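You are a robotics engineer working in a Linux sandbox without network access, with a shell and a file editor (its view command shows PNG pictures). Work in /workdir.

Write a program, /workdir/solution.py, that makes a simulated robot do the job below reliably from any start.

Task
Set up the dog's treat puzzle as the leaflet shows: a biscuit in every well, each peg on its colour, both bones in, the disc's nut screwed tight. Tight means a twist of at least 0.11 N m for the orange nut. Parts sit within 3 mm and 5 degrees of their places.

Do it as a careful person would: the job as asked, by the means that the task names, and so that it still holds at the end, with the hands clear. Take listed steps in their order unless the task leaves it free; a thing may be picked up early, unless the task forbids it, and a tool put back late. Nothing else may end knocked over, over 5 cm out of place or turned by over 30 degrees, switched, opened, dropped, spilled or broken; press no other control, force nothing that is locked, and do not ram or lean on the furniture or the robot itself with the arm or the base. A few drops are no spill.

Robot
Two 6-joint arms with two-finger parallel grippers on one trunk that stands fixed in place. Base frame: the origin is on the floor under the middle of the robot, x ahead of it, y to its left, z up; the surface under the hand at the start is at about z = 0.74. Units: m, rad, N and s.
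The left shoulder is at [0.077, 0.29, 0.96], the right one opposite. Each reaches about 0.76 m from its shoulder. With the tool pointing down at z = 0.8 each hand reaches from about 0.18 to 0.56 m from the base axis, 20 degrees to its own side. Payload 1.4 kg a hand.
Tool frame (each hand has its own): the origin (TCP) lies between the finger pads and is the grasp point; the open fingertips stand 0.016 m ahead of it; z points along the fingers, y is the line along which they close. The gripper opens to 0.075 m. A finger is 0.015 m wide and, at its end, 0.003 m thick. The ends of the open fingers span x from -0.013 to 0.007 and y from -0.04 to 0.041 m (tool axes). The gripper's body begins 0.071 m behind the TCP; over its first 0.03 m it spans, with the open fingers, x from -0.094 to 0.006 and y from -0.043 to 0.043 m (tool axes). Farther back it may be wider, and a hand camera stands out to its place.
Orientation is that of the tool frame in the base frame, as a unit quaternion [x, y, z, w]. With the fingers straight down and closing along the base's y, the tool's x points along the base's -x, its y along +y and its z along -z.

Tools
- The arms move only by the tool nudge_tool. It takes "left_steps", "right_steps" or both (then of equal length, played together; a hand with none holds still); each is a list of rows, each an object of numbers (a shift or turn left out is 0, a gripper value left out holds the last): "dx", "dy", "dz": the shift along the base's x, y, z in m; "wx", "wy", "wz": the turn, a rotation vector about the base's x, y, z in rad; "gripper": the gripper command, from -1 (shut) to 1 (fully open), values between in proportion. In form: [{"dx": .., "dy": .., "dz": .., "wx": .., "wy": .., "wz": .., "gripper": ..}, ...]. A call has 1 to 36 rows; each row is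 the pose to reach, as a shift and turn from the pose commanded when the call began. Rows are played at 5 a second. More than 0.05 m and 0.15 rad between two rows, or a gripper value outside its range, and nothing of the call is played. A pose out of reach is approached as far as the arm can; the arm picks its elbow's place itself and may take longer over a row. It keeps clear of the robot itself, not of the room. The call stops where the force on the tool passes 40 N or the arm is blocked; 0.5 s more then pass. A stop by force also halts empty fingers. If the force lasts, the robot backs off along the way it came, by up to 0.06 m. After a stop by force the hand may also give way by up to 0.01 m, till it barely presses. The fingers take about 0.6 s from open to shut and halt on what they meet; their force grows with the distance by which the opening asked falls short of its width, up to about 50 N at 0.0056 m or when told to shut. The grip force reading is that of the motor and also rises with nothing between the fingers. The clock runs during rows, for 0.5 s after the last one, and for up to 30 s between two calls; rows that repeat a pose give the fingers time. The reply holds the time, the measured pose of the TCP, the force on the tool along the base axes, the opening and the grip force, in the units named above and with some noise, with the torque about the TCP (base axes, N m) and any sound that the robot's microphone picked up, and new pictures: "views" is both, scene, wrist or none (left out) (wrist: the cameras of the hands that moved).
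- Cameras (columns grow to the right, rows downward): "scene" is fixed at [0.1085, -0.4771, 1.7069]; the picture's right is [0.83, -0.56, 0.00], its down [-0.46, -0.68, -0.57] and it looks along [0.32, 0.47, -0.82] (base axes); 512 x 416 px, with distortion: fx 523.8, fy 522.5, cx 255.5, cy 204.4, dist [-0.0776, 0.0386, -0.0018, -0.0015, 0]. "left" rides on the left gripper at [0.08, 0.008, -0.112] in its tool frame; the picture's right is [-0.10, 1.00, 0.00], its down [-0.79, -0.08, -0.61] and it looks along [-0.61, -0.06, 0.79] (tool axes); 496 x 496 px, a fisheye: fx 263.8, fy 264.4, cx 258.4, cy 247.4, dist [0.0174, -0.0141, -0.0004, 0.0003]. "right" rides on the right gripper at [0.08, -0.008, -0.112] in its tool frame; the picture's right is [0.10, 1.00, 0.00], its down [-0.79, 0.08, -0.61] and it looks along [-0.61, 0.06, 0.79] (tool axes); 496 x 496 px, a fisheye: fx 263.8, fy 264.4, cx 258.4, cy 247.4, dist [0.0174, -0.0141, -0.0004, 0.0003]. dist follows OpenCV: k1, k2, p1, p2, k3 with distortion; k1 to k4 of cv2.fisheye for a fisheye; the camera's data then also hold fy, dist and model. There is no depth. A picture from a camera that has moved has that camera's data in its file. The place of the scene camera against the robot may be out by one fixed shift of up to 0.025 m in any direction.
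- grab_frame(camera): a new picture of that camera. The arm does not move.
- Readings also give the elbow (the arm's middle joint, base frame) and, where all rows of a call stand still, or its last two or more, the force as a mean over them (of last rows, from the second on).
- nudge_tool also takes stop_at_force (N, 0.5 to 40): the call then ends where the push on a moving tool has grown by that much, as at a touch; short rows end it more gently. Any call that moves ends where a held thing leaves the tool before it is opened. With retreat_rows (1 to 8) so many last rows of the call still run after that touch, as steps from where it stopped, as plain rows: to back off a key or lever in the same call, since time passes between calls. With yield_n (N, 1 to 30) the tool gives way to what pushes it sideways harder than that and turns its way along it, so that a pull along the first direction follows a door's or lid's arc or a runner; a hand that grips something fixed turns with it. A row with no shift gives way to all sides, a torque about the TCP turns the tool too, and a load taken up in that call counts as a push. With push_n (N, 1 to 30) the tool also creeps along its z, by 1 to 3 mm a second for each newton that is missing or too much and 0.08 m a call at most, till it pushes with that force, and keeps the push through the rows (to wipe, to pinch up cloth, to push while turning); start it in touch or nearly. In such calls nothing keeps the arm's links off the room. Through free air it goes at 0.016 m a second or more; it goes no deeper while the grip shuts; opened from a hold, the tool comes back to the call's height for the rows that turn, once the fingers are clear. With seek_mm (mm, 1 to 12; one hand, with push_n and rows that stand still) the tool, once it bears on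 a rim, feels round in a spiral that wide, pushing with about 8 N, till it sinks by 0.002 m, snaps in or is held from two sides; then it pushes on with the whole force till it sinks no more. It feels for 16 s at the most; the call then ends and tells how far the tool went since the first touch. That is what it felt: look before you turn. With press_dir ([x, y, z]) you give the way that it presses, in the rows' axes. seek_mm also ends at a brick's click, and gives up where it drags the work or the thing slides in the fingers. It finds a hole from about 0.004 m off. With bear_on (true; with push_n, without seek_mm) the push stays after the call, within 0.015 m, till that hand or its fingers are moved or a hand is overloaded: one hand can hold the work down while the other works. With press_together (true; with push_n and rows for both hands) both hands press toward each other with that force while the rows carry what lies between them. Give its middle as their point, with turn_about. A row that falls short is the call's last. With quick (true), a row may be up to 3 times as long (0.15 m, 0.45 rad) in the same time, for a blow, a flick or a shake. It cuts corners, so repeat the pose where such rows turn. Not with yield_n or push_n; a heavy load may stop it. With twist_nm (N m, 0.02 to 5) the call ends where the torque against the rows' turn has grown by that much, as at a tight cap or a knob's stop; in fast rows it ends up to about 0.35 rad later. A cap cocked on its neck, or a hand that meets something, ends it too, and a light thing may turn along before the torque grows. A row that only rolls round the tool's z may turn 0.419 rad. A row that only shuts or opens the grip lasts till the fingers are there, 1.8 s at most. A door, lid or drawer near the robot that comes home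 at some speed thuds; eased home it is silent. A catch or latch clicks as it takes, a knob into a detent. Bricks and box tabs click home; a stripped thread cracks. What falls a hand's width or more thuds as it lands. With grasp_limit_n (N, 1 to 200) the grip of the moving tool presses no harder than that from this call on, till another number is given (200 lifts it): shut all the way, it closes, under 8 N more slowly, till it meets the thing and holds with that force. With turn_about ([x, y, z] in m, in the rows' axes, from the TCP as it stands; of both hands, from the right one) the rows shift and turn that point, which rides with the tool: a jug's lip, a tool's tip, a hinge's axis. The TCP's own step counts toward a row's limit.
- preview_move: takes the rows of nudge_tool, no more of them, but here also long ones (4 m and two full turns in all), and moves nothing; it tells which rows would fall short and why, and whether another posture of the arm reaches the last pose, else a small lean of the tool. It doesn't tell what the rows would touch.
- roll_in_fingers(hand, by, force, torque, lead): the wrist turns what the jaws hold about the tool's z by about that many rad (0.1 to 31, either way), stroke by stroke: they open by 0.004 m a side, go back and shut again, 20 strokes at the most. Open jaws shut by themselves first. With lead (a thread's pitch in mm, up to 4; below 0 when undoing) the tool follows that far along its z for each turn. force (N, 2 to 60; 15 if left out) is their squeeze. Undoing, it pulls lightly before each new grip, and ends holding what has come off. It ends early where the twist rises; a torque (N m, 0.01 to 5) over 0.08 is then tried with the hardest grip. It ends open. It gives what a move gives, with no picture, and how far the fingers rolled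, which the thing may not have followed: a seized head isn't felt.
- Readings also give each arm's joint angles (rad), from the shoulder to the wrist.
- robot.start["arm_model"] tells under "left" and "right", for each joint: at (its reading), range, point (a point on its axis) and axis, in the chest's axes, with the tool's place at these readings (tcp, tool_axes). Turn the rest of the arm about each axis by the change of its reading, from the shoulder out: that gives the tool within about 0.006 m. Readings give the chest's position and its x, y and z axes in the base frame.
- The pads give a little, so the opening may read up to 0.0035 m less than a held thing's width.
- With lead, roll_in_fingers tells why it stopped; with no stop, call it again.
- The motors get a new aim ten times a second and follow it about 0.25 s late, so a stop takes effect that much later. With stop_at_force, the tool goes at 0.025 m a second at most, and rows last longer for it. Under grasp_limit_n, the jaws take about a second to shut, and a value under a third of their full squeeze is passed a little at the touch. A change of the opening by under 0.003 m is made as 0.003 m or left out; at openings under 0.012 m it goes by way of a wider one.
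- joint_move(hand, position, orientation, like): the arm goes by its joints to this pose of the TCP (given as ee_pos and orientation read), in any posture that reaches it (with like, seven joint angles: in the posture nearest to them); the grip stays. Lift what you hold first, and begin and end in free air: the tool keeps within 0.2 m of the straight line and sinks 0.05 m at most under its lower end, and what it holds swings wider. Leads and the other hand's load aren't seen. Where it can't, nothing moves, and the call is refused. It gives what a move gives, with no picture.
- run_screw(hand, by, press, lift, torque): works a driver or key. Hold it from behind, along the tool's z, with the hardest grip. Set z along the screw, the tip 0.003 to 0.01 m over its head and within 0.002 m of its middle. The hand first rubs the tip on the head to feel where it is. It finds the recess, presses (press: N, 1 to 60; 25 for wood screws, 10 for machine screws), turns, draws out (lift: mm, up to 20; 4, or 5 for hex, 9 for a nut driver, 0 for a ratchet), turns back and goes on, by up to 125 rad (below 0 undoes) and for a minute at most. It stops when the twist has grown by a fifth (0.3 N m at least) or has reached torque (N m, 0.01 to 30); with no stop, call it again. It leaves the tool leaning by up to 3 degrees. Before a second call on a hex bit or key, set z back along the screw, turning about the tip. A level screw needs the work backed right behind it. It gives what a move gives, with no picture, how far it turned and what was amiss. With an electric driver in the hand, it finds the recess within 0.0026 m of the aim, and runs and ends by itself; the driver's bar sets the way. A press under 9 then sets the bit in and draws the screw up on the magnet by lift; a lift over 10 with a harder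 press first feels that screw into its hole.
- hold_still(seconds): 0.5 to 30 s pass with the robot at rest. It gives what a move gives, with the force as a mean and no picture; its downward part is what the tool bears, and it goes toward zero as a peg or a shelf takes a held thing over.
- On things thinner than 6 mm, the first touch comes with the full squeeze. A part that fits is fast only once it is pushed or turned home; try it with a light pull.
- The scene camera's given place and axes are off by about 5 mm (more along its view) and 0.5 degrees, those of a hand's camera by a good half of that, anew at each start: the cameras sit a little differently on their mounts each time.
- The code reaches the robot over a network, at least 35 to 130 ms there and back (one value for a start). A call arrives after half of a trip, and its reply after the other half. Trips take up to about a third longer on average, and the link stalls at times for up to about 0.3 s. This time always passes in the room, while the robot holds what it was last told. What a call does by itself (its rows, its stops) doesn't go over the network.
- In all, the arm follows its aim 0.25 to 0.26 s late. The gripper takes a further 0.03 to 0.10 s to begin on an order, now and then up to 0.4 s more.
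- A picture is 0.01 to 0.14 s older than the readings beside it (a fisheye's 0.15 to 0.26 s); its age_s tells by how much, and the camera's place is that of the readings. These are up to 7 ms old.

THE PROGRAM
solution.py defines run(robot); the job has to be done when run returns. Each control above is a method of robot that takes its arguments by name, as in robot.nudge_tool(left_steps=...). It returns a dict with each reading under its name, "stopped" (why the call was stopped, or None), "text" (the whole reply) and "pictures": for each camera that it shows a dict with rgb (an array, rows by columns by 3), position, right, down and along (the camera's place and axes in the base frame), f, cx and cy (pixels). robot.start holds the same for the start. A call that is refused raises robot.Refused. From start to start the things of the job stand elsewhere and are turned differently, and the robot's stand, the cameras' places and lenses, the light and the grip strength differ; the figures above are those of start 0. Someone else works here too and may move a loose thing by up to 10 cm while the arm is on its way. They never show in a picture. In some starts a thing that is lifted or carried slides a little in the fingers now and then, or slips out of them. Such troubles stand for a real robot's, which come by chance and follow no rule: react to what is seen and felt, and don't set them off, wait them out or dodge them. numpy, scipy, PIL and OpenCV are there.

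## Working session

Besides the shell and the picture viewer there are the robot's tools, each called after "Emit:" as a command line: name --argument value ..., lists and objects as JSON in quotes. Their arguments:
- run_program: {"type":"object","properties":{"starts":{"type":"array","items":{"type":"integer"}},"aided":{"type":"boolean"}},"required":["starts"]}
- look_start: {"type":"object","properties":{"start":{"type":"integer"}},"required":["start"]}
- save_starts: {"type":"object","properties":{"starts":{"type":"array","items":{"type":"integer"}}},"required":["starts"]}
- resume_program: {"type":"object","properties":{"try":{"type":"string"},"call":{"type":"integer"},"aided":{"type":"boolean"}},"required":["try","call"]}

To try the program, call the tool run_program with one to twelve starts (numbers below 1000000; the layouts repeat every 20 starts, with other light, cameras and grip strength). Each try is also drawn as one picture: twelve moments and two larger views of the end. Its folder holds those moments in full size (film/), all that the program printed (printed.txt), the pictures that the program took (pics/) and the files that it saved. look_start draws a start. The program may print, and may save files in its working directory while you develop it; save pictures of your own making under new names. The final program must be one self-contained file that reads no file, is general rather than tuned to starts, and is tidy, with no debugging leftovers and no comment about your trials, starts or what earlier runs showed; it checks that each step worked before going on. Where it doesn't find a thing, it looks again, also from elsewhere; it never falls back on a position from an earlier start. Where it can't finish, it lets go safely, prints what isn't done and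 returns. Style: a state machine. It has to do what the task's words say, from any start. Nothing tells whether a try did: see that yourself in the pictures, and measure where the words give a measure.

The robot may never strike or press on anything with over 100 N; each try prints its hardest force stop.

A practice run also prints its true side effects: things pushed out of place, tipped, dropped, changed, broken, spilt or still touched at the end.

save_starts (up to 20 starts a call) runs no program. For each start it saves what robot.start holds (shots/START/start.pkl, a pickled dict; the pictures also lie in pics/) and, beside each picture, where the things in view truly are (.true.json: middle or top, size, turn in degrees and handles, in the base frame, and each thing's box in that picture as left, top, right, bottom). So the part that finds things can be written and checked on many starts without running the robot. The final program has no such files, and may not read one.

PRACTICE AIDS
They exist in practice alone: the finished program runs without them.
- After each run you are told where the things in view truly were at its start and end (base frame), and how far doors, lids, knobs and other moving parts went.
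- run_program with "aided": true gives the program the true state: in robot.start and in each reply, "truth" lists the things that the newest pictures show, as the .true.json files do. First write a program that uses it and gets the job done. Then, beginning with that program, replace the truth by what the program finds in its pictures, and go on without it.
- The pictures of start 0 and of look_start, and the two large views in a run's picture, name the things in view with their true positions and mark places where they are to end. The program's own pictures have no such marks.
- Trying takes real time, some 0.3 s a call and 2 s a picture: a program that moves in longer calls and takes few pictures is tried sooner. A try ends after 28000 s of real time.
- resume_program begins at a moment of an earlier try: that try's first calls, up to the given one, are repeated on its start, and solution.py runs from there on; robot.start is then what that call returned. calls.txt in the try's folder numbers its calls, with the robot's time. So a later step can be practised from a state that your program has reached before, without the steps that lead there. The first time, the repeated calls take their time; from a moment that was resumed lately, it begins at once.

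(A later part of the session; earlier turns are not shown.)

```bash
cd /workdir && cat src/c_shapes.py src/d_arms.py
```

```text
# ---------------------------------------------------------------- the puzzle, in mm

BOARD_HALF = (110, 150)
BOARD_THICK = 38
SEAT_DEPTH = 6
WELL_RADIUS = 17.6
WELL_DEPTH = 29
SOCKET_RADIUS = 24.25
RECESS_HALF = (40, 24)
STUD_HEIGHT = 40
MAT_THICK = 8
SOCKETS = {"blue": (68, 110), "yellow": (0, 110), "red": (-68, 110)}
RECESSES = [(52, -110), (-52, -110)]
DISC_WELLS = [(30, 30), (30, -30), (-30, 30), (-30, -30)]
WELLS = [*SOCKETS.values(), *DISC_WELLS, *RECESSES]


def entering_wood(rgb):
    return -np.minimum(length(tint_of(rgb) - tint_of(WOOD)), 0.6)


class BoardShape(Shape):
    """The puzzle's base, in a frame at the foot of its stud with y toward the pegs."""

    def __init__(self):
        marks = [Mark(rectangle((0, 0, 0), *BOARD_HALF), darker)]
        marks += [Mark(circle((*well, 0 if well in DISC_WELLS else -SEAT_DEPTH), WELL_RADIUS), brighter)
                  for well in WELLS]
        marks += [Mark(rectangle((*recess, 0), *RECESS_HALF), brighter) for recess in RECESSES]
        marks += [Mark(circle((*socket, 0), 31.4, 48), entering_wood) for socket in SOCKETS.values()]
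        block = extruded(rectangle((0, 0, -BOARD_THICK), *BOARD_HALF), BOARD_THICK)
        super().__init__([block, lathed((4, 0), (4, STUD_HEIGHT))], marks)

    def lines(self, eye, spacing):
        for mark in self.marks:
            line = mark.outline(eye, 1.5 * spacing)
            yield line[:, ~self.covers(eye, line[0], 2 * MM)], mark.cue

    def covers(self, eye, points, margin=0.5 * MM):
        """Which points lie behind the stud, or under the top and not in view through an opening."""
        sunk = points[:, 2] < -1.5 * MM
        crossing = self.crossing(eye, points)
        inside = np.zeros(len(points), bool)
        for middles, radius in ((DISC_WELLS, WELL_RADIUS), (SOCKETS.values(), SOCKET_RADIUS)):
            for middle in middles:
                inside |= length(crossing - middle) < radius - margin / MM
        for middle in RECESSES:
            inside |= np.all(abs(crossing - middle) < np.subtract(RECESS_HALF, margin / MM), 1)
        beneath = sunk & np.all(abs(crossing) < BOARD_HALF, 1) & ~inside
        block, stud = self.solids
        behind = sunk & (block.gap(points) > 0) & (block.entry(eye, points) < 1)
        return beneath | behind | (stud.entry(eye, points, margin) < 1)

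    def camouflages(self, eye, points, colour):
        """Which points of a thing of this colour are seen against the ring of the same colour."""
        if colour not in SOCKETS:
            return False
        return abs(length(self.crossing(eye, points) - SOCKETS[colour]) - 27.8) < 5

    @staticmethod
    def crossing(eye, points):
        """Where the lines of sight meet the plane of the top, in mm."""
        return (points + (eye - points) * (points[:, 2:] / (points[:, 2:] - eye[2])))[:, :2] / MM


def peg_shape(colour):
    foot = lathed((21.2, 0), (23.3, 1.5), (23.6, 12), (22, 14.3), (17.4, 22))
    return Shape([foot, lathed((17.4, 22), (16.7, 40.3), (15, 42))], [], colour + " peg", [colour])


def disc_shape():
    angles = np.linspace(-22.8, 22.8, 12) * DEG
    arc = np.stack([np.cos(angles), np.sin(angles), 0 * angles], -1)
    window = Mark(np.vstack([60.8 * arc, 23.8 * arc[::-1]]) + 6 * UP, entering("green"), wall=6)
    plate = Solid(circle((0, 0, 0), 70.2, 90) * MM, circle((0, 0, 6), 70.2, 90) * MM)
    hole = Mark(circle((0, 0, 26), 4.5), brighter)
    return Shape([plate, lathed((16, 6), (16, 26))], [window, hole], "disc", ["green"], 2 * np.pi)


def bone_shape(sunk=0.0):
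    """The lid's length lies along x. So much of its thickness may be out of sight in a recess."""
    lid = extruded(rectangle((0, 0, sunk), 39, 23), 6 - sunk)
    shaft = extruded(rectangle((0, 0, 6), 25, 7.3), 18)
    knuckles = [lathed((8, 6), (8, 24), middle=(x, y)) for x in (25, -25) for y in (5.8, -5.8)]
    return Shape([lid, shaft, *knuckles], [], "bone", ["cream"], np.pi)


class LyingShape(Shape):
    """A round thing on its side, with its top toward x."""

    def __init__(self, upright):
        self.upright = upright
        self.frame = pose((-upright.height / 2, 0, upright.radius), rotation([0, np.pi / 2, 0]))
        solids = [Solid(carried(self.frame, solid.points)) for solid in upright.solids]
        super().__init__(solids, [], upright.name, upright.colours, 2 * np.pi, upright.contrast)

    def lines(self, eye, spacing):
        for line, cue in self.upright.lines(carried(inverse(self.frame), eye), spacing):
            line = line @ self.frame[:3, :3].T
            line[0] += self.frame[:3, 3]
            yield line, cue


def finger_solids(width):
    tip = [(7.8, 0, 14.7), (-6.7, 0, 14.7), (7.8, 1.2, 14.7), (-6.7, 2, 14.7)]
    knee = [(8, 0, -14.8), (-29.6, 0.4, -14.8), (8, 6.3, -14.8), (-29.6, 10.7, -14.8)]
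    root = [(8, 2.5, -57.3), (-63.6, 2.5, -57.3), (8, 23.8, -57.3), (-63.6, 32.8, -57.3)]
    sides = [[(np.array(ring) * MM + [0, width / 2, 0]) * [1, side, 1] for ring in (tip, knee, root)]
             for side in (1, -1)]
    return [Solid(*rings[k:k + 2]) for rings in sides for k in (0, 1)]


class FingertipShape(Shape):
    """The ends of the open fingers, in the tool's frame."""

    def lines(self, eye, spacing):
        for line, _ in super().lines(eye, spacing):
            yield line[:, line[0][:, 2] > -30 * MM], brighter


BOARD = BoardShape()
BISCUIT = Shape([lathed((8.5, 0), (10, 1.8), (10, 16.2), (8.5, 18))],
                [Mark(circle((0, 0, 18), 5.5), less_red), Mark(circle((0, 0, 0), 5.5), less_red, facing=-1)],
                "biscuit", ["crust", "marrow"], contrast=0.5)
LYING_BISCUIT = LyingShape(BISCUIT)
NUT = Shape([lathed((17, 7), (17, 21.3))], [Mark(circle((0, 0, 21.3), 4.1), brighter)], "nut", ["orange", "rust"],
            contrast=0.5)
DISC = disc_shape()
BONE = bone_shape()
SEATED_BONE = bone_shape(sunk=5.6)
PEGS = {colour: peg_shape(colour) for colour in SOCKETS}
OPEN_WIDTH = 75 * MM
FINGERTIPS = FingertipShape(finger_solids(OPEN_WIDTH), colours=["cream"])
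HAND_BODY = extruded(rectangle((-45, 0, -112), 53, 75), 55)
CAMERA_BODY = extruded(rectangle((80, 0, -135), 22, 25), 40)


@functools.lru_cache
def hand_shape(width):
    return Shape([*finger_solids(width), HAND_BODY, CAMERA_BODY])


# ---------------------------------------------------------------- arms

JOINTS = [0, 1, 3, 4, 5, 6]
LINK_MASSES = [1.47, 0.98, 0.87, 0.7]
ROW_TIME = 0.2
JOINT_SPEED = 0.55

# What makes a hand's true pose differ from its reading, with the usual value and spread of each part:
# joint zeros, sag under the links' weight, play, the arm's stand, the camera's mount, and the warp that is left.
ZERO, SAG, PLAY, STAND, MOUNT = (slice(k, k + 6) for k in range(0, 30, 6))
WARP, DRIFT = slice(30, 45), slice(39, 45)
USUAL_FAULTS = np.array([0, 5, 0, 8, 0, 0, 0, 0.7, 0, 5, 5, 0, -2.4, -0.6, -0.4, -0.2, -1.1, -0.4,
                         4, 0, 0, 0, -17, 0] + [0] * 21) / 1000
FAULT_SPREADS = np.array([10, 20, 20, 70, 40, 40, 0.01, 0.5, 1, 3, 3, 0.01, 0.5, 0.5, 0.6, 0.5, 0.4, 0.4,
                          5, 5, 5, 3, 6, 2, 3, 3, 3, 6, 6, 6,
                          12, 12, 8, 5, 2, 12, 4, 2, 4, 0.9, 0.7, 0.7, 1.5, 2, 1.5]) / 1000
FAULTS = len(USUAL_FAULTS)


class Arm:
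    """An arm's chain of joints, as its motors read it."""

    def __init__(self, model, chest):
        self.rest = np.array(model["at"])[JOINTS]
        self.limits = np.array(model["range"])[JOINTS]
        self.points = np.array(model["point"])[JOINTS] + chest
        self.axes = unit(np.array(model["axis"])[JOINTS])
        self.tool = pose(np.add(model["tcp"], chest), squared(model["tool_axes"]))

    def chain(self, angles):
        """The tool's pose, and each joint's place and axis."""
        frame, points, axes = np.eye(4), [], []
        for point, axis, turn in zip(self.points, self.axes, rotation(self.axes * (angles - self.rest)[:, None])):
            points.append(carried(frame, point))
            axes.append(frame[:3, :3] @ axis)
            frame = frame @ pose(point - turn @ point, turn)
        return frame @ self.tool, np.array(points), np.array(axes)

    def jacobian(self, angles, point):
        _, points, axes = self.chain(angles)
        return np.vstack([np.cross(axes, point - points).T, axes.T])

    def weight_torques(self, angles):
        tool, points, axes = self.chain(angles)
        middles = [points[1:3].mean(0), points[2:4].mean(0), points[4], points[5] + 0.04 * tool[:3, 2]]
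        return np.array([sum(axes[joint] @ np.cross(middles[link] - points[joint], -9.81 * LINK_MASSES[link] * UP)
                             for link in range(int(np.clip(joint - 1, 0, 3)), 4)) for joint in range(6)])

    def solve(self, target, angles):
        """The joint angles for a pose, and whether they reach it with room to spare."""
        scale = np.array([1, 1, 1, 0.2, 0.2, 0.2])
        low, high = (self.limits + [[0.1, -0.1], [0.1, -0.1], [0.35, -0.1], [0.1, -0.08], [0.1, -0.1], [0.1, -0.1]]).T
        for _ in range(25):
            tool, points, axes = self.chain(angles)
            miss = scale * step_to(tool, target)
            if length(miss) < 2e-5:
                return angles, bool(np.all((angles > low) & (angles < high)))
            slopes = scale[:, None] * np.vstack([np.cross(axes, tool[:3, 3] - points).T, axes.T])
            step = np.linalg.solve(slopes.T @ slopes + 1e-5 * np.eye(6), slopes.T @ miss)
            angles = np.clip(angles + step * min(1, 0.5 / abs(step).max()), *self.limits.T)
        return angles, False


class Calibration:
    """A Kalman filter over both arms' faults and the board's place (x, y, z, yaw)."""

    SIZE = 2 * FAULTS + 4
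    BOARD_PART = slice(2 * FAULTS, SIZE)

    def __init__(self):
        self.values = np.r_[USUAL_FAULTS, USUAL_FAULTS, np.zeros(4)]
        self.covariance = np.diag(np.r_[FAULT_SPREADS, FAULT_SPREADS, np.ones(4)] ** 2)

    @property
    def board(self):
        return level(self.values[self.BOARD_PART][:3], self.values[self.BOARD_PART][3])

    def restart_board(self, frame):
        self.values[self.BOARD_PART] = np.r_[frame[:3, 3], yaw_of(frame)]
        self.covariance[self.BOARD_PART, self.BOARD_PART] += np.diag([0.01, 0.01, 1e-6, 0.25])

    def loosen_board(self):
        """A hand that has pressed on the base may have shifted it."""
        self.covariance[self.BOARD_PART, self.BOARD_PART] += np.diag([0.7 * MM, 0.7 * MM, 0, 0.3 * DEG]) ** 2

    def travel(self, hand, turns):
        """The drift, which no model explains, is renewed as the joints turn."""
        index = np.arange(self.SIZE)[hand.slot][DRIFT]
        kept = np.exp(-0.005 - length(turns) / 1.0)
        self.values[index] *= kept
        self.covariance[index] *= kept
        self.covariance[:, index] *= kept
        self.covariance[index, index] += (1 - kept ** 2) * FAULT_SPREADS[DRIFT] ** 2

    def absorb(self, measure, information, floor):
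        """measure() gives a pose's miss under the present values, and its slopes."""
        noise = np.linalg.inv(information + 1e-3 * np.eye(6)) + np.diag(np.square(floor))
        before = self.values.copy()
        for _ in range(3):
            miss, slopes = measure()
            gain = self.covariance @ slopes.T @ np.linalg.inv(slopes @ self.covariance @ slopes.T + noise)
            self.values = before + gain @ (miss + slopes @ (self.values - before))
        self.covariance -= gain @ slopes @ self.covariance
        self.covariance = (self.covariance + self.covariance.T) / 2

    def board_slopes(self, hand):
        """How the board's pose, as the hand's camera sees it, changes with the filter's values."""
        slopes = np.zeros((6, self.SIZE))
        slopes[:, hand.slot] = -hand.camera_slopes(self.board[:3, 3])
        slopes[:, self.BOARD_PART] = np.eye(6)[:, [0, 1, 2, 5]]
        return slopes

    def board_spread(self, hand):
        slopes = self.board_slopes(hand)
        return np.sqrt(np.diag(slopes @ self.covariance @ slopes.T))

    def see_board(self, hand, fit):
        seen = inverse(fit.picture.camera) @ fit.pose
        self.absorb(lambda: (step_to(self.board, hand.camera @ seen), self.board_slopes(hand)),
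                    fit.information, [2e-4] * 3 + [1e-3] * 3)

    def see_fingers(self, hand, fit):
        """The fit's poses are in the tool's frame."""
        seen = inverse(fit.picture.camera) @ fit.pose
        slopes = np.zeros((6, self.SIZE))
        slopes[:, hand.slot][:, MOUNT] = -rigid(np.eye(3), -hand.mount[:3, 3])
        self.absorb(lambda: (step_to(np.eye(4), hand.mount @ seen), slopes), fit.information, [2e-4] * 3 + [8e-3] * 3)


class Stopped(Exception):
    """A move met something on its way."""


class Hand:
    """Moves one hand in true poses and takes its pictures."""

    def __init__(self, robot, side, calibration):
        self.robot, self.side, self.calibration = robot, side, calibration
        self.slot = slice(0, FAULTS) if side == "left" else slice(FAULTS, 2 * FAULTS)
        start = robot.start
        self.arm = Arm(start["arm_model"][side], start["chest position"])
        self.shoulder = self.arm.points[0]
        self.home = self.shoulder + [0.36, 0, -0.06]
        home_angles = self.arm.solve(pose(self.home, tool_axes(0, 0)), self.arm.rest)[0]
        self.home_slopes = np.vstack([self.arm.jacobian(home_angles, self.home)[:3], np.zeros((3, 6))])
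        self.angles, self.slack = self.arm.rest, np.zeros(6)
        self.gains = np.ones(3)
        self.read(start)
        camera = start["pictures"][side]
        camera = pose(camera["position"], squared([camera["right"], camera["down"], camera["along"]]))
        self.nominal_mount = inverse(self.reading) @ camera
        self.command, self.lag = self.reading, np.zeros(6)

    def read(self, reply):
        side = self.side
        angles = np.array(reply[side + "_joint angles"])[JOINTS]
        tool = self.arm.chain(angles)[0]
        slopes = self.arm.jacobian(angles, tool[:3, 3])[:3]
        angles += slopes.T @ np.linalg.solve(slopes @ slopes.T + 0.01 * np.eye(3), reply[side + "_ee_pos"] - tool[:3, 3])
        self.calibration.travel(self, angles - self.angles)
        self.slack = np.clip(self.slack + (angles - self.angles) / 0.003, -1, 1)
        self.angles = angles
        self.reading = self.arm.chain(angles)[0]
        self.width = reply[side + "_width"]
        self.force = np.array(reply.get(side + "_mean force", reply[side + "_ft_force"]))
        self.twist = reply[side + "_torque"][2]
        self.reply = reply

    # ---- true poses

    @property
    def faults(self):
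        return self.calibration.values[self.slot]

    def true_angles(self, angles):
        faults = self.faults
        return angles + faults[ZERO] + faults[SAG] * self.arm.weight_torques(angles) + faults[PLAY] * self.slack

    def warps(self, angles, point):
        """The shifts and turns of a tool at this point that go with each part of the warp."""
        stretch = np.vstack([np.diag(point - self.home), np.zeros((3, 3))])
        in_plane = rigid(rotation(self.heading_to(point) * UP), np.zeros(3))[:, [0, 2, 4]]
        straightness = 1 / max(angles[2] - 0.25, 0.25) - 1
        return np.hstack([stretch, in_plane, straightness * in_plane, np.eye(6)])

    def true_pose(self, angles):
        """The joints' zeros turn the tool everywhere, but at its home they don't shift it."""
        faults = self.faults
        stand = moved(pose(self.shoulder), faults[STAND] - self.home_slopes @ faults[ZERO]) @ pose(-self.shoulder)
        tool = stand @ self.arm.chain(self.true_angles(angles))[0]
        return moved(tool, self.warps(angles, tool[:3, 3]) @ faults[WARP])

    @property
    def tool(self):
        return self.true_pose(self.angles)

    frame = tool

    @property
    def mount(self):
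        return moved(self.nominal_mount, self.faults[MOUNT])

    @property
    def camera(self):
        return self.tool @ self.mount

    def camera_slopes(self, point):
        """How a point that rides with the camera shifts and turns with each fault."""
        tool, angles = self.tool, self.true_angles(self.angles)
        lever = point - tool[:3, 3]
        joints = self.arm.jacobian(angles, self.arm.chain(angles)[0][:3, 3] + lever)
        return np.hstack([joints - self.home_slopes, joints * self.arm.weight_torques(self.angles), joints * self.slack,
                          rigid(np.eye(3), point - self.shoulder), rigid(tool[:3, :3], point - self.camera[:3, 3]),
                          rigid(np.eye(3), lever) @ self.warps(self.angles, tool[:3, 3])])

    def angles_for(self, target):
        """The readings at which the tool truly has this pose, and whether it is in easy reach."""
        angles, aim = self.angles, moved(target, step_to(self.tool, self.reading))
        for _ in range(3):
            angles, reached = self.arm.solve(aim, angles)
            aim = moved(self.arm.chain(angles)[0], step_to(self.true_pose(angles), target))
        return angles, reached

    def bend_at(self, target):
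        """How far the elbow is from straight at this pose; zero where it is out of reach."""
        angles, reached = self.angles_for(target)
        return angles[2] if reached else 0.0

    def reaches(self, target):
        return self.bend_at(target) > 0.6

    def heading_to(self, point):
        return np.arctan2(*(point - self.shoulder)[1::-1])

    # ---- moves

    def play(self, commands, grip=None, **options):
        """Runs the rows to these commanded poses. Returns why the robot stopped, if it did."""
        for first in range(0, len(commands), 36):
            rows = [dict(zip(("dx", "dy", "dz", "wx", "wy", "wz"), step_to(self.command, command).tolist()))
                    for command in commands[first:first + 36]]
            if grip is not None:
                rows[0]["gripper"] = float(np.clip(2 * grip / OPEN_WIDTH - 1, -1, 1))
            self.read(self.robot.nudge_tool(**{self.side + "_steps": rows}, **options))
            self.command = commands[first:first + 36][-1]
            if self.reply["stopped"] or "out of reach" in self.reply["text"]:
                self.command = self.reading
                return self.reply["stopped"] or "out of reach"
        return None

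    def rows_through(self, targets, speed):
        """Commanded poses for a path that starts and ends gently and that the joints can keep up with."""
        path, times, angles = [self.command], [0.0], self.arm.solve(self.command, self.angles)[0]
        for target in targets:
            start = path[-1]
            step = step_to(start, moved(self.arm.chain(self.angles_for(target)[0])[0], self.lag))
            span = max(length(step[:3]), 0.27 * length(step[3:])) + 1e-6
            count = int(np.ceil(span / (15 * MM)))
            for k in range(1, count + 1):
                path.append(moved(start, step * k / count))
                before, angles = angles, self.arm.solve(path[-1], angles)[0]
                times.append(times[-1] + max(span / count / speed, abs(angles - before).max() / JOINT_SPEED))
        count = int(np.ceil(times[-1] / ROW_TIME + 1.3))
        paces = np.minimum(np.minimum(np.arange(count), np.arange(count)[::-1]) / 2 + 0.5, 1)
        places = np.interp(np.cumsum(paces) / paces.sum() * times[-1], times, np.arange(len(path)))
        index = np.minimum(places.astype(int), len(path) - 2)
        return [moved(path[k], step_to(path[k], path[k + 1]) * (place - k)) for k, place in zip(index, places)]

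    def go(self, *targets, speed=0.16, grip=None, **options):
        """Moves through true poses in free air."""
        rows = self.rows_through(targets, speed)
        reason = self.play(rows + rows[-1:], grip, **options)
        if reason:
            raise Stopped(reason)

    def correct(self, miss):
        """From now on the commands lead their targets by so much more."""
        self.lag = np.clip(self.lag + miss, *np.outer([-1, 1], [8 * MM] * 3 + [2 * DEG] * 3))

    def settle(self, target, across=1 * MM, upright=1.5 * MM, tries=6):
        """Corrects what friction and tremor leave of a move. Returns how far off the tool was."""
        first = step_to(self.tool, target)
        for attempt in range(tries):
            miss = step_to(self.tool, target)
            if length(miss[:2]) < across and abs(miss[2]) < upright and length(miss[3:]) < 1.5 * DEG:
                break
            if attempt:
                self.correct(0.6 * miss)
            self.go(target, speed=0.03)
        trace("settle", None, step_to(self.tool, target), attempt)
        return length(first[:3])

    def grip(self, width, force=None):
        options = {} if force is None else {"grasp_limit_n": force}
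        self.play([self.command] * 2, width, **options)

    def picture(self):
        self.read(self.robot.hold_still(seconds=0.5))
        reply = self.robot.grab_frame(camera=self.side)
        fingers = [(self.mount, solid) for solid in (*finger_solids(self.width), HAND_BODY)]
        return Picture(reply["pictures"][self.side], self.camera, self.gains, fingers)
```

```bash
cd /workdir && cat src/e_scene.py
```

```text
# ---------------------------------------------------------------- what is where

TABLE_HEIGHT = 0.74
FARTHEST = 0.74
CELL = 4 * MM

# The parts, each with a colour that gives it away and the area of that colour in square mm.
SOUGHT = [(DISC, "green", 14000), *[(peg, colour, 1900) for colour, peg in PEGS.items()], (BONE, "cream", 3600),
          (NUT, "orange", 900), (BISCUIT, "marrow", 95)]


def spread_of(across, upright, lean, turn):
    """How far a pose may be off, from mm and degrees."""
    return np.array([across * MM, across * MM, upright * MM, lean * DEG, lean * DEG, turn * DEG])


def postures(shape, fallen):
    """The ways that a part may lie: its shape and axes then, and where the middle of its telltale colour is."""
    def turned(shape, spot, lean=0.0, step=20):
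        ways = np.arange(0, 360, 60) * DEG if lean else [0]
        return [(shape, rotation(lean * np.array([np.cos(way), np.sin(way), 0])) @ rotation(yaw * UP), np.array(spot))
                for way in ways for yaw in np.arange(0, shape.period or 1 * DEG, step * DEG)]

    if shape is BISCUIT:
        return turned(BISCUIT, (0, 0, BISCUIT.height)) + fallen * turned(LYING_BISCUIT, (9 * MM, 0, 10 * MM), step=30)
    spot = (0, 0, 0.6 * shape.height)
    return turned(shape, spot) + fallen * turned(shape, spot, lean=15 * DEG, step=45)


def board_template(yaw):
    """The bare base as it looks from above."""
    steps = (np.arange(97) - 48) * CELL / MM
    points = np.stack(np.meshgrid(steps, steps, indexing="ij"), -1) @ rotation(yaw * UP)[:2, :2]
    image = np.full((97, 97, 3), (80, 55, 40), np.float32)
    image[np.all(abs(points) < BOARD_HALF, -1)] = WOOD
    for colour, socket in SOCKETS.items():
        redness, yellowness = COLOURS[colour][:2]
        image[length(points - socket) < 31] = 80 * np.exp([redness, 0, -yellowness])
    for well in WELLS:
        image[length(points - well) < WELL_RADIUS + 2] = (45, 30, 18)
    return image


def board_guesses(picture, height):
    """The likeliest poses of the base, by matching its look against the picture laid flat."""
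    def features(rgb):
        return np.dstack([brighter(rgb), 0.8 * tint_of(rgb)]).astype(np.float32)

    xs, ys = np.arange(0.1, 0.95, CELL), np.arange(-0.6, 0.7, CELL)
    points = carried(inverse(picture.camera), np.stack(np.meshgrid(xs, ys, [height], indexing="ij"), -1)[:, :, 0])
    visible = picture.shows(points.reshape(-1, 3)).reshape(points.shape[:2])
    flat = features(picture.colours(picture.pixels(points))) * visible[..., None]
    around = cv2.GaussianBlur(flat, (0, 0), 8) / (cv2.GaussianBlur(1.0 * visible, (0, 0), 8)[..., None] + 1e-6)
    flat = ((flat - around) * visible[..., None]).astype(np.float32)
    found = []
    for yaw in np.arange(-180, 180, 4) * DEG:
        template = features(board_template(yaw))
        template -= cv2.GaussianBlur(template, (0, 0), 8)
        scores = cv2.GaussianBlur(cv2.matchTemplate(flat, template, cv2.TM_CCORR), (0, 0), 1)
        _, score, _, (column, row) = cv2.minMaxLoc(scores)
        found.append((-score, xs[row + 48], ys[column + 48], yaw))
    return [level((x, y, height), yaw) for _, x, y, yaw in sorted(found)[:5]]


def balance(picture, board):
    """Gains that give the base's bare wood its usual colour."""
    spots = [(x, y, 0) for x in (-90, -80, 80, 90) for y in range(-70, 71, 10)]
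    points = carried(inverse(picture.camera) @ board, np.array(spots) * MM)
    points = points[picture.shows(points)]
    if len(points) < 10:
        return np.ones(3)
    return WOOD / np.median(picture.colours(picture.pixels(points)), 0)


def blobs(picture, colour, area):
    """The middles of the patches of a colour that could be about this many square metres of the table."""
    smooth = cv2.GaussianBlur(picture.rgb, (0, 0), 0.8)
    mask = (unlike(smooth, colour) < 1) & (smooth.mean(-1) > (70 if colour == "cream" else 20))
    mask = cv2.morphologyEx(mask.astype(np.uint8), cv2.MORPH_OPEN, np.ones((3, 3), np.uint8))
    _, _, stats, middles = cv2.connectedComponentsWithStats(mask)
    distances = length(picture.on_plane(middles, TABLE_HEIGHT) - picture.camera[:3, 3])
    sizes = stats[:, cv2.CC_STAT_AREA] * (distances / picture.focal[0]) ** 2 / area
    return middles[(sizes > 0.15) & (sizes < 3) & (distances < 0.45) & (np.arange(len(sizes)) > 0)]


class Thing:
    """A part, which lies about or rides on a hand or on the base."""

    def __init__(self, shape, frame):
        self.shape, self.carrier, self.local = shape, None, frame
        self.fit = None

    @property
    def pose(self):
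        return self.local if self.carrier is None else self.carrier.frame @ self.local

    @property
    def middle(self):
        return carried(self.pose, self.shape.middle)

    def put(self, frame, carrier):
        self.carrier, self.local = carrier, frame if carrier is None else inverse(carrier.frame) @ frame

    def covers(self, eye, points):
        frame = inverse(self.pose)
        eye, points = carried(frame, eye), carried(frame, points)
        near = length(np.cross(unit(points - eye), self.shape.middle - eye)) < self.shape.extent + 2 * MM
        if near.any():
            near[near] = np.any([solid.entry(eye, points[near], 1.5 * MM) < 1 for solid in self.shape.solids], 0)
        return near


class Scene:
    """What the cameras have found: the base, and the parts about it, on it and in the hands."""

    def __init__(self):
        self.calibration = Calibration()
        self.things = []

    @property
    def frame(self):
        return self.calibration.board

    @property
    def table(self):
        return self.frame[2, 3] - BOARD_THICK * MM

    def place(self, shape, x, y, z):
        """A mark for where a part belongs on the base, given in mm."""
        mark = Thing(shape, None)
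        mark.put(self.frame @ pose(np.array([x, y, z]) * MM), self)
        return mark

    def on_board(self, point, margin=0.0):
        return bool(np.all(abs(carried(inverse(self.frame), point)[:2]) < np.multiply(BOARD_HALF, MM) + margin))

    def loose(self, shape=None):
        return [thing for thing in self.things if thing.carrier is None and (not shape or thing.shape.name == shape.name)]

    def placed(self, shape=None):
        return [thing for thing in self.things if thing.carrier is self and shape in (None, thing.shape)]

    def hidden(self, but=None, board=True):
        """A test for the points that the base and the things, but one, hide from an eye."""
        def covered(eye, points):
            found = np.zeros(len(points), bool)
            if board:
                local = carried(inverse(self.frame), eye), carried(inverse(self.frame), points)
                found |= BOARD.covers(*local) | BOARD.camouflages(*local, but and but.shape.colours[0])
            for thing in self.things:
                if thing is not but:
                    found |= thing.covers(eye, points)
            return found
        return covered

    def room(self, shape, frame, but=None):
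        """About how far a shape at this pose is from the base and from what stands about."""
        others = [(thing.shape, thing.pose) for thing in self.things if thing is not but and thing.carrier in (None, self)]
        return min(shape.gap_to(other, inverse(frame) @ at) for other, at in [(BOARD, self.frame), *others])

    # ---- the base

    def look(self, hand):
        """A new picture. If the base shows in it, that corrects the hand's calibration."""
        picture = hand.picture()
        spread = 3 * self.calibration.board_spread(hand) + ([2 * MM] * 3 + [0.5 * DEG] * 3)
        for reaches, slack in (((6, 4, 2), 1), ((20, 16, 12, 8, 5, 3, 2), 3)):
            fit = Fit(picture, BOARD, self.frame, slack * spread, reaches, self.hidden(board=False))
            picture.board_fit = fit
            if fit.count > 60 and fit.share > 0.65:
                self.calibration.see_board(hand, fit)
                picture.camera = hand.camera
                break
        return picture

    def find_board(self, hand):
        picture = hand.picture()
        fits = [Fit(picture, BOARD, guess, [20 * MM] * 3 + [5 * DEG] * 3, (20, 14, 10, 6, 3, 2), self.hidden(board=False))
                for guess in board_guesses(picture, TABLE_HEIGHT + BOARD_THICK * MM)]
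        fit = max(fits, key=lambda fit: fit.count * fit.share)
        if fit.count < 120 or fit.share < 0.75:
            return False
        self.calibration.restart_board(level(np.r_[fit.pose[:2, 3], TABLE_HEIGHT + BOARD_THICK * MM], yaw_of(fit.pose)))
        self.calibration.see_board(hand, fit)
        hand.gains = hand.gains * balance(picture, fit.pose)
        return True

    # ---- the parts

    def match(self, picture, shape, guess, spread, reaches, known=None):
        """The shape's fit near a guess, if its outline and colour bear it out."""
        fit = Fit(picture, shape, guess, spread, reaches, self.hidden(known))
        if fit.count < 14 or fit.share < (0.55 if known else 0.75):
            return None
        inner = carried(inverse(picture.camera) @ fit.pose, 0.8 * fit.points + 0.2 * shape.middle)
        inner = inner[picture.shows(inner)]
        alike = np.mean(unlike(picture.colours(picture.pixels(inner)), *shape.colours) < 1.6) if len(inner) else 0
        return fit if alike > (0.25 if known else 0.6) else None

    def in_view(self, picture, thing):
        points = carried(thing.pose, thing.shape.points[::5])
        clear = picture.shows(carried(inverse(picture.camera), points))
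        clear &= ~self.hidden(thing)(picture.camera[:3, 3], points)
        return clear.mean() > 0.7 and length(thing.middle - picture.camera[:3, 3]) < 0.4

    def ground(self, point):
        """About the height that a loose thing stands at here."""
        return self.frame[2, 3] if self.on_board(point) else self.table + MAT_THICK * MM / 2

    def refit(self, picture, thing):
        """Measures a thing anew that lies about or sits on the stud. Returns whether it was there."""
        guess, turn = thing.pose, 10 if thing.shape.period else 0.5
        flat = level(guess[:3, 3], yaw_of(guess))
        if thing.carrier is None:
            sight = thing.middle - picture.camera[:3, 3]
            flat[:3, 3] += sight * (self.ground(guess[:3, 3]) - guess[2, 3]) / sight[2]
        trials = [(flat, spread_of(6, 3, 0.5, turn), reaches, 0.0) for reaches in ((4, 3, 2), (10, 7, 5, 3, 2))]
        trials += [(guess, spread_of(6, 6, 6, turn), (8, 6, 4, 3, 2), 0.15)] * (thing.shape.name != "biscuit")
        best, merit = None, 0.0
        for start, spread, reaches, doubt in trials:
            fit = self.match(picture, thing.shape, start, spread, reaches, thing) if merit < 0.85 else None
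            if fit and fit.share - doubt > merit:
                best, merit = fit, fit.share - doubt
        if best:
            thing.put(best.pose, thing.carrier)
            thing.fit = best
        return bool(best)

    def refit_load(self, picture, thing):
        """Follows a thing in the fingers. It is taken to have slid only where the picture shows that clearly."""
        axes = rotation(heading_of(thing.carrier.tool) * UP)
        steady, slid = (Fit(picture, thing.shape, thing.pose, spread, reaches, self.hidden(thing), axes)
                        for spread, reaches in (([0.7 * MM, 0.3 * MM, 0.7 * MM, 0.3 * DEG, 0.6 * DEG, 0.5 * DEG], (3, 2)),
                                                ([4 * MM, 0.7 * MM, 4 * MM, 0.5 * DEG, 4 * DEG, 1 * DEG], (12, 8, 5, 3, 2))))
        fit = slid if slid.share > steady.share + 0.12 and slid.count > steady.count else steady
        trace("fits", thing, [], round(steady.share, 2), steady.count, round(slid.share, 2), slid.count)
        if fit.share > 0.6 and fit.count > 20:
            thing.put(fit.pose, thing.carrier)

    def sits(self, picture, thing, goal):
        """Whether a part's outline is seen just where it is when the part is in its place."""
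        shape = SEATED_BONE if thing.shape is BONE else thing.shape
        spread, reaches = (spread_of(0.5, 0.3, 0.2, 10), (8, 5, 3, 2)) if shape is DISC else (spread_of(0.5, 0.3, 0.2, 1), (3, 2))
        fit = self.match(picture, shape, level(goal.pose[:3, 3], yaw_of(thing.pose)), spread, reaches, thing)
        miss = fit and step_to(goal.pose, fit.pose)
        trace("sits", thing, miss if fit else [], fit and (round(fit.share, 2), fit.count))
        if not fit or fit.share < 0.78 or length(miss[:2]) > 2.2 * MM or miss[2] > 1.3 * MM or lean_of(fit.pose) > 2 * DEG:
            return False
        thing.put(fit.pose, self)
        return True

    def holds_biscuit(self, picture, well):
        """Whether a well shows a biscuit's marrow, or something bright on its black floor."""
        def seen(depth):
            grid = np.mgrid[-15:16, -15:16, -depth:1 - depth].reshape(3, -1).T
            points = carried(self.frame, (grid[length(grid[:, :2]) < 15] + [*well, 0]) * MM)
            points = carried(inverse(picture.camera), points[~self.hidden()(picture.camera[:3, 3], points)])
            points = points[picture.shows(points)]
            return picture.colours(picture.pixels(points)) if len(points) else np.zeros((0, 3))

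        top, floor = seen(WELL_DEPTH - 18), seen(WELL_DEPTH)
        marrow = np.sum((unlike(top, "marrow") < 1) & (top.mean(-1) > 22))
        bright = np.sum(floor.mean(-1) > 0.4 * WOOD.mean())
        trace("well", None, [], well, len(top), int(marrow), len(floor), int(bright))
        return marrow > 25 or (len(floor) > 250 and bright > 0.3 * len(floor))

    def take_stock(self, picture, fallen=None):
        """Brings the list of loose things up to date with a picture. Parts of the fallen kind may lie any way."""
        for thing in self.loose():
            if self.in_view(picture, thing) and not self.refit(picture, thing):
                self.things.remove(thing)
        for shape, colour, area in SOUGHT:
            for pixel in blobs(picture, colour, area * MM ** 2):
                fits = [self.recognise(picture, pixel, *posture) for posture in postures(shape, shape is fallen)]
                fit = max(filter(None, fits), key=lambda fit: fit.count * fit.share, default=None)
                if fit and not self.is_known(shape, fit.pose[:3, 3]):
                    self.things.append(Thing(fit.shape, fit.pose))

    def recognise(self, picture, pixel, shape, axes, spot):
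        """The fit of a new thing that has a patch of colour at this spot of its own, if there is one."""
        eye, lean = picture.camera[:3, 3], lean_of(axes)
        height = spot[2] + shape.radius * np.sin(lean)
        point = picture.on_plane(pixel, self.frame[2, 3] + height)
        if not self.on_board(point):
            point = picture.on_plane(pixel, self.table + MAT_THICK * MM / 2 + height)
        foot = point - axes @ spot
        if foot[0] > FARTHEST or self.is_known(shape, foot) or spot[0] * axes[:, 0] @ (eye - point) < 0:
            return None
        if not picture.shows(carried(inverse(picture.camera), [point]))[0] or self.hidden()(eye, point[None])[0]:
            return None
        spread = spread_of(15, 10 if lean else 4, 10 if lean else 0.5, 20 if shape.period else 0.5)
        reach = np.clip(0.5 * shape.radius * picture.focal[0] / length(foot - eye), 4, 12)
        return self.match(picture, shape, pose(foot, axes), spread, (reach, reach, max(reach / 2, 3), 2))

    def is_known(self, shape, foot):
        return any(thing.shape.name == shape.name and length(thing.pose[:3, 3] - foot) < 1.2 * shape.radius
                   for thing in self.things)
```

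```bash
cd /workdir && cat src/f_moves.py
```

```text
# ---------------------------------------------------------------- what a hand can do

TIP_REACH = 14.7 * MM
HOVER = 14 * MM
CARRY_SPEED = 0.12
SWING = 50 * DEG
RUNNING_GRIP = 10
WINDING_GRIP = 28

# How each kind of part is held: its width there, the opening to come with, the fingertips' height on it, the force.
Hold = collections.namedtuple("Hold", "width opening height force")
HOLDS = {BISCUIT: Hold(20 * MM, 40 * MM, 8 * MM, 5), LYING_BISCUIT: Hold(20 * MM, 40 * MM, 4 * MM, 5),
         NUT: Hold(34 * MM, 56 * MM, 10 * MM, 15), DISC: Hold(32 * MM, 56 * MM, 10 * MM, 30),
         BONE: Hold(14.5 * MM, 42 * MM, 11 * MM, 20),
         **{peg: Hold(33.5 * MM, 56 * MM, 27 * MM, 20) for peg in PEGS.values()}}

# The hand's way of taking a thing, and the turn about the upright that it gives it.
Plan = collections.namedtuple("Plan", "cost heading tilt turn")

# Views of the base for a hand's calibration: the tool's offset (y toward the hand's side), its turn and tilt.
CALIBRATION_VIEWS = [((-0.04, 0.04, 0.10), 0, 10), ((-0.04, 0.14, 0.10), -45, 0), ((-0.03, -0.04, 0.10), 45, 10),
                     ((-0.06, -0.03, 0.17), 10, 0), ((-0.13, 0.08, 0.08), 0, 20), ((0.0, 0.10, 0.09), -20, 0),
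                     ((-0.02, 0.0, 0.08), 0, 20)]

# Views of a place: the tool's height over the base's top, its turn and tilt.
CLOSE_VIEWS = [(0.085, 0, 0), (0.13, 0, 0), (0.11, 25, 0), (0.11, -25, 0)]
SEARCHING_VIEWS = [(0.12, 0, 10), (0.10, 50, 15), (0.10, -50, 15)]

# A narrowing spiral, wide enough to overcome the joints' friction.
STIRRING = [np.array([radius * np.cos(angle), radius * np.sin(angle), 0, 0, 0, 1.5 * DEG * np.sin(1.5 * angle)])
            for radius, angle in zip(np.linspace(8 * MM, 3 * MM, 20), np.arange(20) * 45 * DEG)]


class Setback(Exception):
    """A step did not work out."""


def grip_pose(shape, frame, heading, tilt):
    """The tool's pose for holding a thing that has this pose. It leans as the thing does."""
    axes = tool_axes(heading - yaw_of(frame), tilt)
    tip = (HOLDS[shape].height + 7 * MM * np.sin(tilt)) * UP
    return frame @ pose(tip - TIP_REACH * axes[:, 2], axes)


class Worker:
    """One hand's skills."""

    def __init__(self, robot, side, scene):
        self.hand, self.scene = Hand(robot, side, scene.calibration), scene
        self.outward = 1 if side == "left" else -1

    @property
    def held(self):
        return next((thing for thing in self.scene.things if thing.carrier is self.hand), None)

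    # ---- getting about

    def drawn_in(self, target):
        """The pose, brought toward the shoulder till it is in easy reach."""
        inward = unit((self.hand.shoulder - target[:3, 3]) * [1, 1, 0])
        for distance in np.arange(0, 0.2, 0.01):
            nearer = pose(target[:3, 3] + distance * inward, target[:3, :3])
            if self.hand.reaches(nearer):
                return nearer
        raise Setback("a pose is out of reach")

    def stance(self, point, turn=0.0, tilt=0.0):
        """A pose at the point, as little tilted as the reach allows."""
        point = np.array(point)
        for tilt in np.arange(tilt, 37 * DEG, 2 * DEG):
            target = pose(point, tool_axes(self.hand.heading_to(point) + turn, tilt))
            if self.hand.reaches(target):
                return target
        return self.drawn_in(target)

    def room(self, tool):
        """How far the hand and its load would be from everything else."""
        room = self.scene.room(hand_shape(round(self.hand.width, 2)), tool)
        return min(room, self.scene.room(self.held.shape, tool @ self.held.local)) if self.held else room

    def travel(self, target, grip=None):
        """Goes to a pose, no higher over what lies between than is needed."""
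        start = self.hand.tool
        step = step_to(start, target)
        height = min(start[2, 3], target[2, 3])
        for share in np.linspace(0, 1, int(length(step[:2]) / 0.02) + 3)[1:-1]:
            between = moved(start, share * step)
            while self.room(raised(between, height - between[2, 3])) < 11 * MM and height < 0.95:
                height += 5 * MM
        ways = [self.drawn_in(raised(end, height - end[2, 3])) for end in (start, target) if end[2, 3] < height - 2 * MM]
        self.hand.go(*ways, target, speed=CARRY_SPEED if self.held else 0.16, grip=grip)

    def park(self):
        self.travel(self.stance((0.30, self.outward * 0.44, 0.96)))

    # ---- looking

    def look(self, fallen=None):
        picture = self.scene.look(self.hand)
        self.scene.take_stock(picture, fallen)
        return picture

    def views_of(self, point, views=CLOSE_VIEWS):
        """Pictures of a place, each from somewhere else, for as long as they are asked for."""
        top = np.r_[point[:2], self.scene.frame[2, 3]]
        for rise, turn, tilt in views:
            self.travel(self.stance(top + rise * UP, turn * DEG, tilt * DEG))
            yield self.scene.look(self.hand)

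    def calibrate(self):
        hand, scene = self.hand, self.scene
        for x, y in ((0.42, 0.085), (0.36, 0.0), (0.36, 0.2)):
            hand.go(self.stance((x, y, 0.95)), grip=OPEN_WIDTH)
            if scene.find_board(hand):
                break
        else:
            raise Setback("the base was not found")
        for (dx, dy, dz), turn, tilt in CALIBRATION_VIEWS:
            point = scene.frame[:3, 3] + [dx, self.outward * dy - 0.02, dz]
            hand.go(self.stance(point, self.outward * turn * DEG, tilt * DEG))
            picture = scene.look(hand)
            if turn == 0:
                self.see_fingers(picture)

    def see_fingers(self, picture):
        picture = copy.copy(picture)
        picture.camera, picture.fingers = self.hand.mount, ()
        fit = Fit(picture, FINGERTIPS, np.eye(4), [3 * MM] * 3 + [0.5 * DEG] * 3, (8, 5, 3, 2))
        if fit.share > 0.6:
            self.scene.calibration.see_fingers(self.hand, fit)

    def survey(self, bearing, radius, turn=0, fallen=None):
        """Looks at the table in this direction from the shoulder."""
        bearing = self.outward * bearing * DEG
        x, y = self.hand.shoulder[:2] + radius * np.array([np.cos(bearing), np.sin(bearing)])
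        self.travel(self.stance((x, y, 0.90), turn * DEG, 22 * DEG), grip=OPEN_WIDTH)
        return self.look(fallen)

    # ---- planning

    def grip_cost(self, thing, frame, heading, tilt, rise):
        """How awkward it is to hold the thing at this pose and to rise from there."""
        tool = grip_pose(thing.shape, frame, heading, tilt)
        bend = min(self.hand.bend_at(tool), self.hand.bend_at(raised(tool, rise)) + 0.05)
        if bend < 0.65:
            return np.inf
        return 60 * max(0.85 - bend, 0) + 0.05 * abs(wrapped(heading - self.hand.heading_to(frame[:3, 3]))) / DEG

    def taking_cost(self, thing, heading, tilt):
        cost = self.grip_cost(thing, thing.pose, heading, tilt, self.rise(thing))
        if cost == np.inf:
            return cost
        tool = grip_pose(thing.shape, thing.pose, heading, tilt)
        room = self.scene.room(hand_shape(HOLDS[thing.shape].opening), tool, but=thing)
        return cost + 3 * max(8 - room / MM, 0) if room > 1 * MM else np.inf

    def headings(self, shape, frame):
        """A bone is held across its shaft, a lying biscuit by its ends or sides, the other parts any way round."""
        bearing = self.hand.heading_to(frame[:3, 3])
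        turns = {BONE: [0], LYING_BISCUIT: [0, 90]}.get(shape)
        if turns:
            return [bearing + wrapped(yaw_of(frame) + turn * DEG - bearing, np.pi) for turn in turns]
        return bearing + np.array([0, 20, -20, 40, -40, 60, -60, 80, -80]) * DEG

    def plan(self, thing, goal, rise, swing=0.0):
        """The easiest way for this hand to bring a thing to the goal, or None."""
        heading = self.headings(BONE, goal)[0] if thing.shape is BONE else self.hand.heading_to(goal[:3, 3])
        plans = []
        for tilt in np.arange(10, 37, 2) * DEG:
            if plans and min(plans).cost < tilt / DEG:
                break
            giving = max(self.grip_cost(thing, goal, heading + turn, tilt, rise) for turn in {swing, -swing})
            if giving < np.inf:
                taking, way = min((self.taking_cost(thing, way, tilt), way) for way in self.headings(thing.shape, thing.pose))
                if taking < np.inf:
                    plans.append(Plan(tilt / DEG + taking + giving, way, tilt, heading + swing - way))
        return min(plans, default=None)

    # ---- taking and giving

    def close_in(self, thing, grip, force):
        """Lowers the open fingers round a thing and shuts them. grip() gives the tool's pose for it."""
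        hand, scene, hold = self.hand, self.scene, HOLDS[thing.shape]
        hand.settle(raised(grip(), self.rise(thing)), 2 * MM, 6 * MM)
        hand.go(grip(), speed=0.06)
        for _ in range(3):
            if not scene.refit(scene.look(hand), thing):
                raise Setback(f"the {thing.shape.name} is not between the fingers")
            trace("take", thing, step_to(hand.tool, grip()), round(thing.fit.share, 2))
            if hand.settle(grip(), 1.5 * MM, 2 * MM) < 6 * MM:
                break
        self.shut_on(thing, force)

    def shut_on(self, thing, force):
        self.hand.grip(0, force)
        trace("width", thing, [self.hand.width])
        if not self.grips(thing):
            raise Setback(f"the fingers did not close on the {thing.shape.name}")

    def grips(self, thing):
        return -4.5 * MM < self.hand.width - HOLDS[thing.shape].width < 2 * MM

    @staticmethod
    def rise(thing):
        """How far the fingers have to rise from their hold to be well over a thing."""
        return thing.shape.height - HOLDS[thing.shape].height + HOVER

    def take(self, thing, goal, plan):
        """Picks a thing up, and turns the goal's mark to the way that it will arrive."""
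        hand, shape, planned = self.hand, thing.shape, thing.pose
        period = {BONE: np.pi, LYING_BISCUIT: np.pi}.get(shape)

        def grip():
            turn = wrapped(yaw_of(thing.pose) - yaw_of(planned), period) if period else 0
            return grip_pose(shape, thing.pose, plan.heading + turn, plan.tilt)

        self.travel(raised(grip(), self.rise(thing)), grip=HOLDS[shape].opening)
        self.look()
        near = [other for other in self.scene.loose(shape)
                if other.shape is shape and length(step_to(planned, other.pose)[:2]) < 18 * MM]
        if not near:
            raise Setback(f"the {shape.name} is not where it was")
        thing = near[0]
        self.close_in(thing, grip, HOLDS[shape].force)
        thing.put(thing.pose, hand)
        thing.put(moved(thing.pose, np.r_[-carried(thing.local, shape.middle)[1] * hand.tool[:3, 1], 0, 0, 0]), hand)
        yaw = yaw_of(thing.pose) + plan.turn
        if shape is BONE:
            yaw -= wrapped(yaw - yaw_of(goal.pose), period)
        goal.put(level(goal.pose[:3, 3], yaw), goal.carrier)
        hand.go(raised(hand.tool, self.rise(thing)), speed=0.06)
        self.check_load()

    def check_load(self):
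        """Measures how the load sits in the fingers, and the hand against the base."""
        thing, picture = self.held, self.scene.look(self.hand)
        if not self.grips(thing):
            raise Setback(f"the {thing.shape.name} has slipped")
        self.scene.refit_load(picture, thing)
        trace("load", thing, thing.local[:3, 3], lean_of(thing.pose) / DEG)

    def holding_at(self, goal, height):
        """The tool's pose that has the load this high over its goal."""
        tool = raised(goal.pose, height) @ inverse(self.held.local)
        if not self.hand.bend_at(tool):
            raise Setback(f"the {self.held.shape.name} sits awry in the fingers")
        return tool

    def height_over(self, goal):
        return step_to(goal.pose, self.held.pose)[2]

    def bring(self, goal, rim, within):
        """Brings the load to just over a rim. A miss is corrected on a new descent, where the friction is the same."""
        hand = self.hand
        self.travel(self.holding_at(goal, rim + HOVER))
        self.check_load()
        hand.settle(self.holding_at(goal, rim + HOVER), 2 * MM, 3 * MM, tries=4)
        for attempt in range(5):
            if attempt:
                hand.go(self.holding_at(goal, rim + HOVER), speed=0.05)
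            hand.go(self.holding_at(goal, rim + 4 * MM), speed=0.03)
            self.check_load()
            miss = step_to(hand.tool, self.holding_at(goal, rim + 4 * MM))
            trace("bring", self.held, miss, (1000 * hand.lag[:3]).round(1))
            if length(miss[:2]) < within and length(miss[3:]) < 1.5 * DEG:
                hand.correct(miss * [0, 0, 1, 0, 0, 0])
                break
            hand.correct(miss)

    def sink(self, goal):
        """Lowers the load into its seat with a light push, stirring it where it catches. Returns whether it is in."""
        hand, thing = self.hand, self.held
        for attempt in range(3):
            if attempt:
                aim = self.holding_at(goal, self.height_over(goal) - 5 * MM)
                hand.go(*[moved(aim, step) for step in STIRRING], aim, speed=0.035)
            height = np.inf
            while 1.5 * MM < self.height_over(goal) < height - 6 * MM or height == np.inf:
                height = self.height_over(goal)
                hand.go(self.holding_at(goal, max(height - 16 * MM, -6 * MM)), speed=0.025)
            self.scene.calibration.loosen_board()
            self.check_load()
            trace("sink", thing, step_to(thing.pose, goal.pose), hand.force.tolist())
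            if self.height_over(goal) < 1.5 * MM and lean_of(thing.pose) < 3 * DEG:
                return True
        return False

    def release(self, goal, opening=None):
        """Takes the push off, lets go and rises."""
        hand, thing = self.hand, self.held
        if opening is None:
            hand.go(raised(hand.tool, 1 * MM), speed=0.03)
        hand.grip(opening or HOLDS[thing.shape].opening)
        thing.put(goal.pose, goal.carrier)
        hand.go(self.drawn_in(raised(hand.tool, self.rise(thing) + HOVER)), speed=0.06)

    def lift_off(self):
        """How far the load has to rise to be clear of the stud or the ground."""
        foot = self.held.pose[:3, 3]
        over_stud = length((foot - self.scene.frame[:3, 3])[:2]) < self.held.shape.radius
        return max(self.scene.ground(foot) + STUD_HEIGHT * MM * over_stud + HOVER - foot[2], 0)

    def facing(self, spot):
        """The spot's mark, turned so that the hand comes to it straight from the shoulder."""
        turn = self.hand.heading_to(spot.middle) - heading_of(self.hand.tool)
        spot.put(level(spot.pose[:3, 3], yaw_of(self.held.pose) + turn), None)
        return spot

    def set_down(self, spot):
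        self.travel(self.holding_at(spot, HOVER))
        self.check_load()
        self.hand.go(self.holding_at(spot, -7 * MM), speed=0.025)
        self.release(spot)
        self.look()

    def drop_in(self, goal, rim):
        """Lets a biscuit go with the fingertips just inside the well, whose rim is this high over its floor."""
        hand, thing = self.hand, self.held
        self.bring(goal, rim + 2 * MM, 2 * MM)
        tips = carried(hand.tool, [0, 0, TIP_REACH])[2] - thing.pose[2, 3]
        hand.go(self.holding_at(goal, rim - tips), speed=0.03)
        hand.settle(self.holding_at(goal, rim - tips), 2.5 * MM, 3 * MM, tries=3)
        trace("lower", thing, step_to(thing.pose, raised(goal.pose, rim - tips)), round(tips, 4))
        self.release(goal, HOLDS[thing.shape].width + 5 * MM)
        self.scene.things.remove(thing)

    # ---- turning on the stud

    def astride(self, thing, turn, tilt):
        """The pose for holding a thing on the stud, turned so far from the arm's own heading."""
        foot = carried(self.scene.frame, thing.local[2, 3] * UP)
        return grip_pose(thing.shape, pose(foot), self.hand.heading_to(foot) + turn, tilt)

    def swinging_tilt(self, thing, swing):
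        for tilt in np.arange(10, 37, 2) * DEG:
            if min(self.hand.bend_at(raised(self.astride(thing, turn, tilt), rise))
                   for turn in (swing, -swing) for rise in (0, self.rise(thing))) > 0.7:
                return tilt
        raise Setback("the stud is out of reach")

    def swing(self, start, angle, speed=0.16, **options):
        """Turns the tool from this pose about the stud. Returns why the robot stopped, if it did."""
        stud = self.scene.frame
        turns = np.linspace(0, angle, int(abs(angle) / (15 * DEG)) + 2)[1:]
        rows = self.hand.rows_through([stud @ level((0, 0, 0), turn) @ inverse(stud) @ start for turn in turns], speed)
        return self.hand.play(rows + rows[-1:] * 2, **options)

    def grip_on_stud(self, thing, swing, force):
        """Comes from anywhere and takes hold at one end of a swing."""
        tilt = self.swinging_tilt(thing, abs(swing))
        self.travel(raised(self.astride(thing, swing, tilt), self.rise(thing)), grip=HOLDS[thing.shape].opening)
        self.scene.look(self.hand)
        self.close_in(thing, lambda: self.astride(thing, swing, tilt), force)
        return tilt

    def swung(self, thing):
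        """How far the hand is turned from the arm's own heading."""
        return wrapped(heading_of(self.hand.tool) - self.hand.heading_to(thing.middle))

    def regrip(self, nut, tilt, look):
        """Opens, swings back and takes the nut for the next stroke."""
        hand = self.hand
        hand.grip(HOLDS[NUT].width + 12 * MM)
        turn = self.swung(nut)
        self.swing(self.astride(nut, turn, tilt), SWING - turn)
        if look:
            seen = self.scene.refit(self.scene.look(hand), nut)
            trace("seen", nut, nut.local[:3, 3], seen)
        hand.settle(self.astride(nut, SWING, tilt), 2.5 * MM, 3 * MM, tries=3)
        self.shut_on(nut, RUNNING_GRIP)

    def wind(self, nut, tilt, twist):
        """Turns the nut on in small steps. Returns whether the twist rose to this value and stayed there."""
        hand = self.hand
        hand.grip(0, WINDING_GRIP)
        for turn in np.arange(SWING, 0, -1.5 * DEG):
            self.swing(self.astride(nut, turn, tilt), -1.5 * DEG)
            trace("wind", nut, [], turn / DEG, self.swung(nut) / DEG, hand.twist, hand.width)
            if hand.twist > twist:
                hand.read(hand.robot.hold_still(seconds=0.5))
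                trace("held", nut, [], hand.twist, twist)
                if hand.twist > twist:
                    return True
        return False

    def let_go(self, height=0.04):
        """Takes the strain off, opens and rises."""
        hand = self.hand
        hand.play([hand.reading] * 2)
        hand.grip(min(max(hand.width + 20 * MM, 40 * MM), OPEN_WIDTH))
        hand.go(self.drawn_in(raised(hand.tool, height)), speed=0.06)
```

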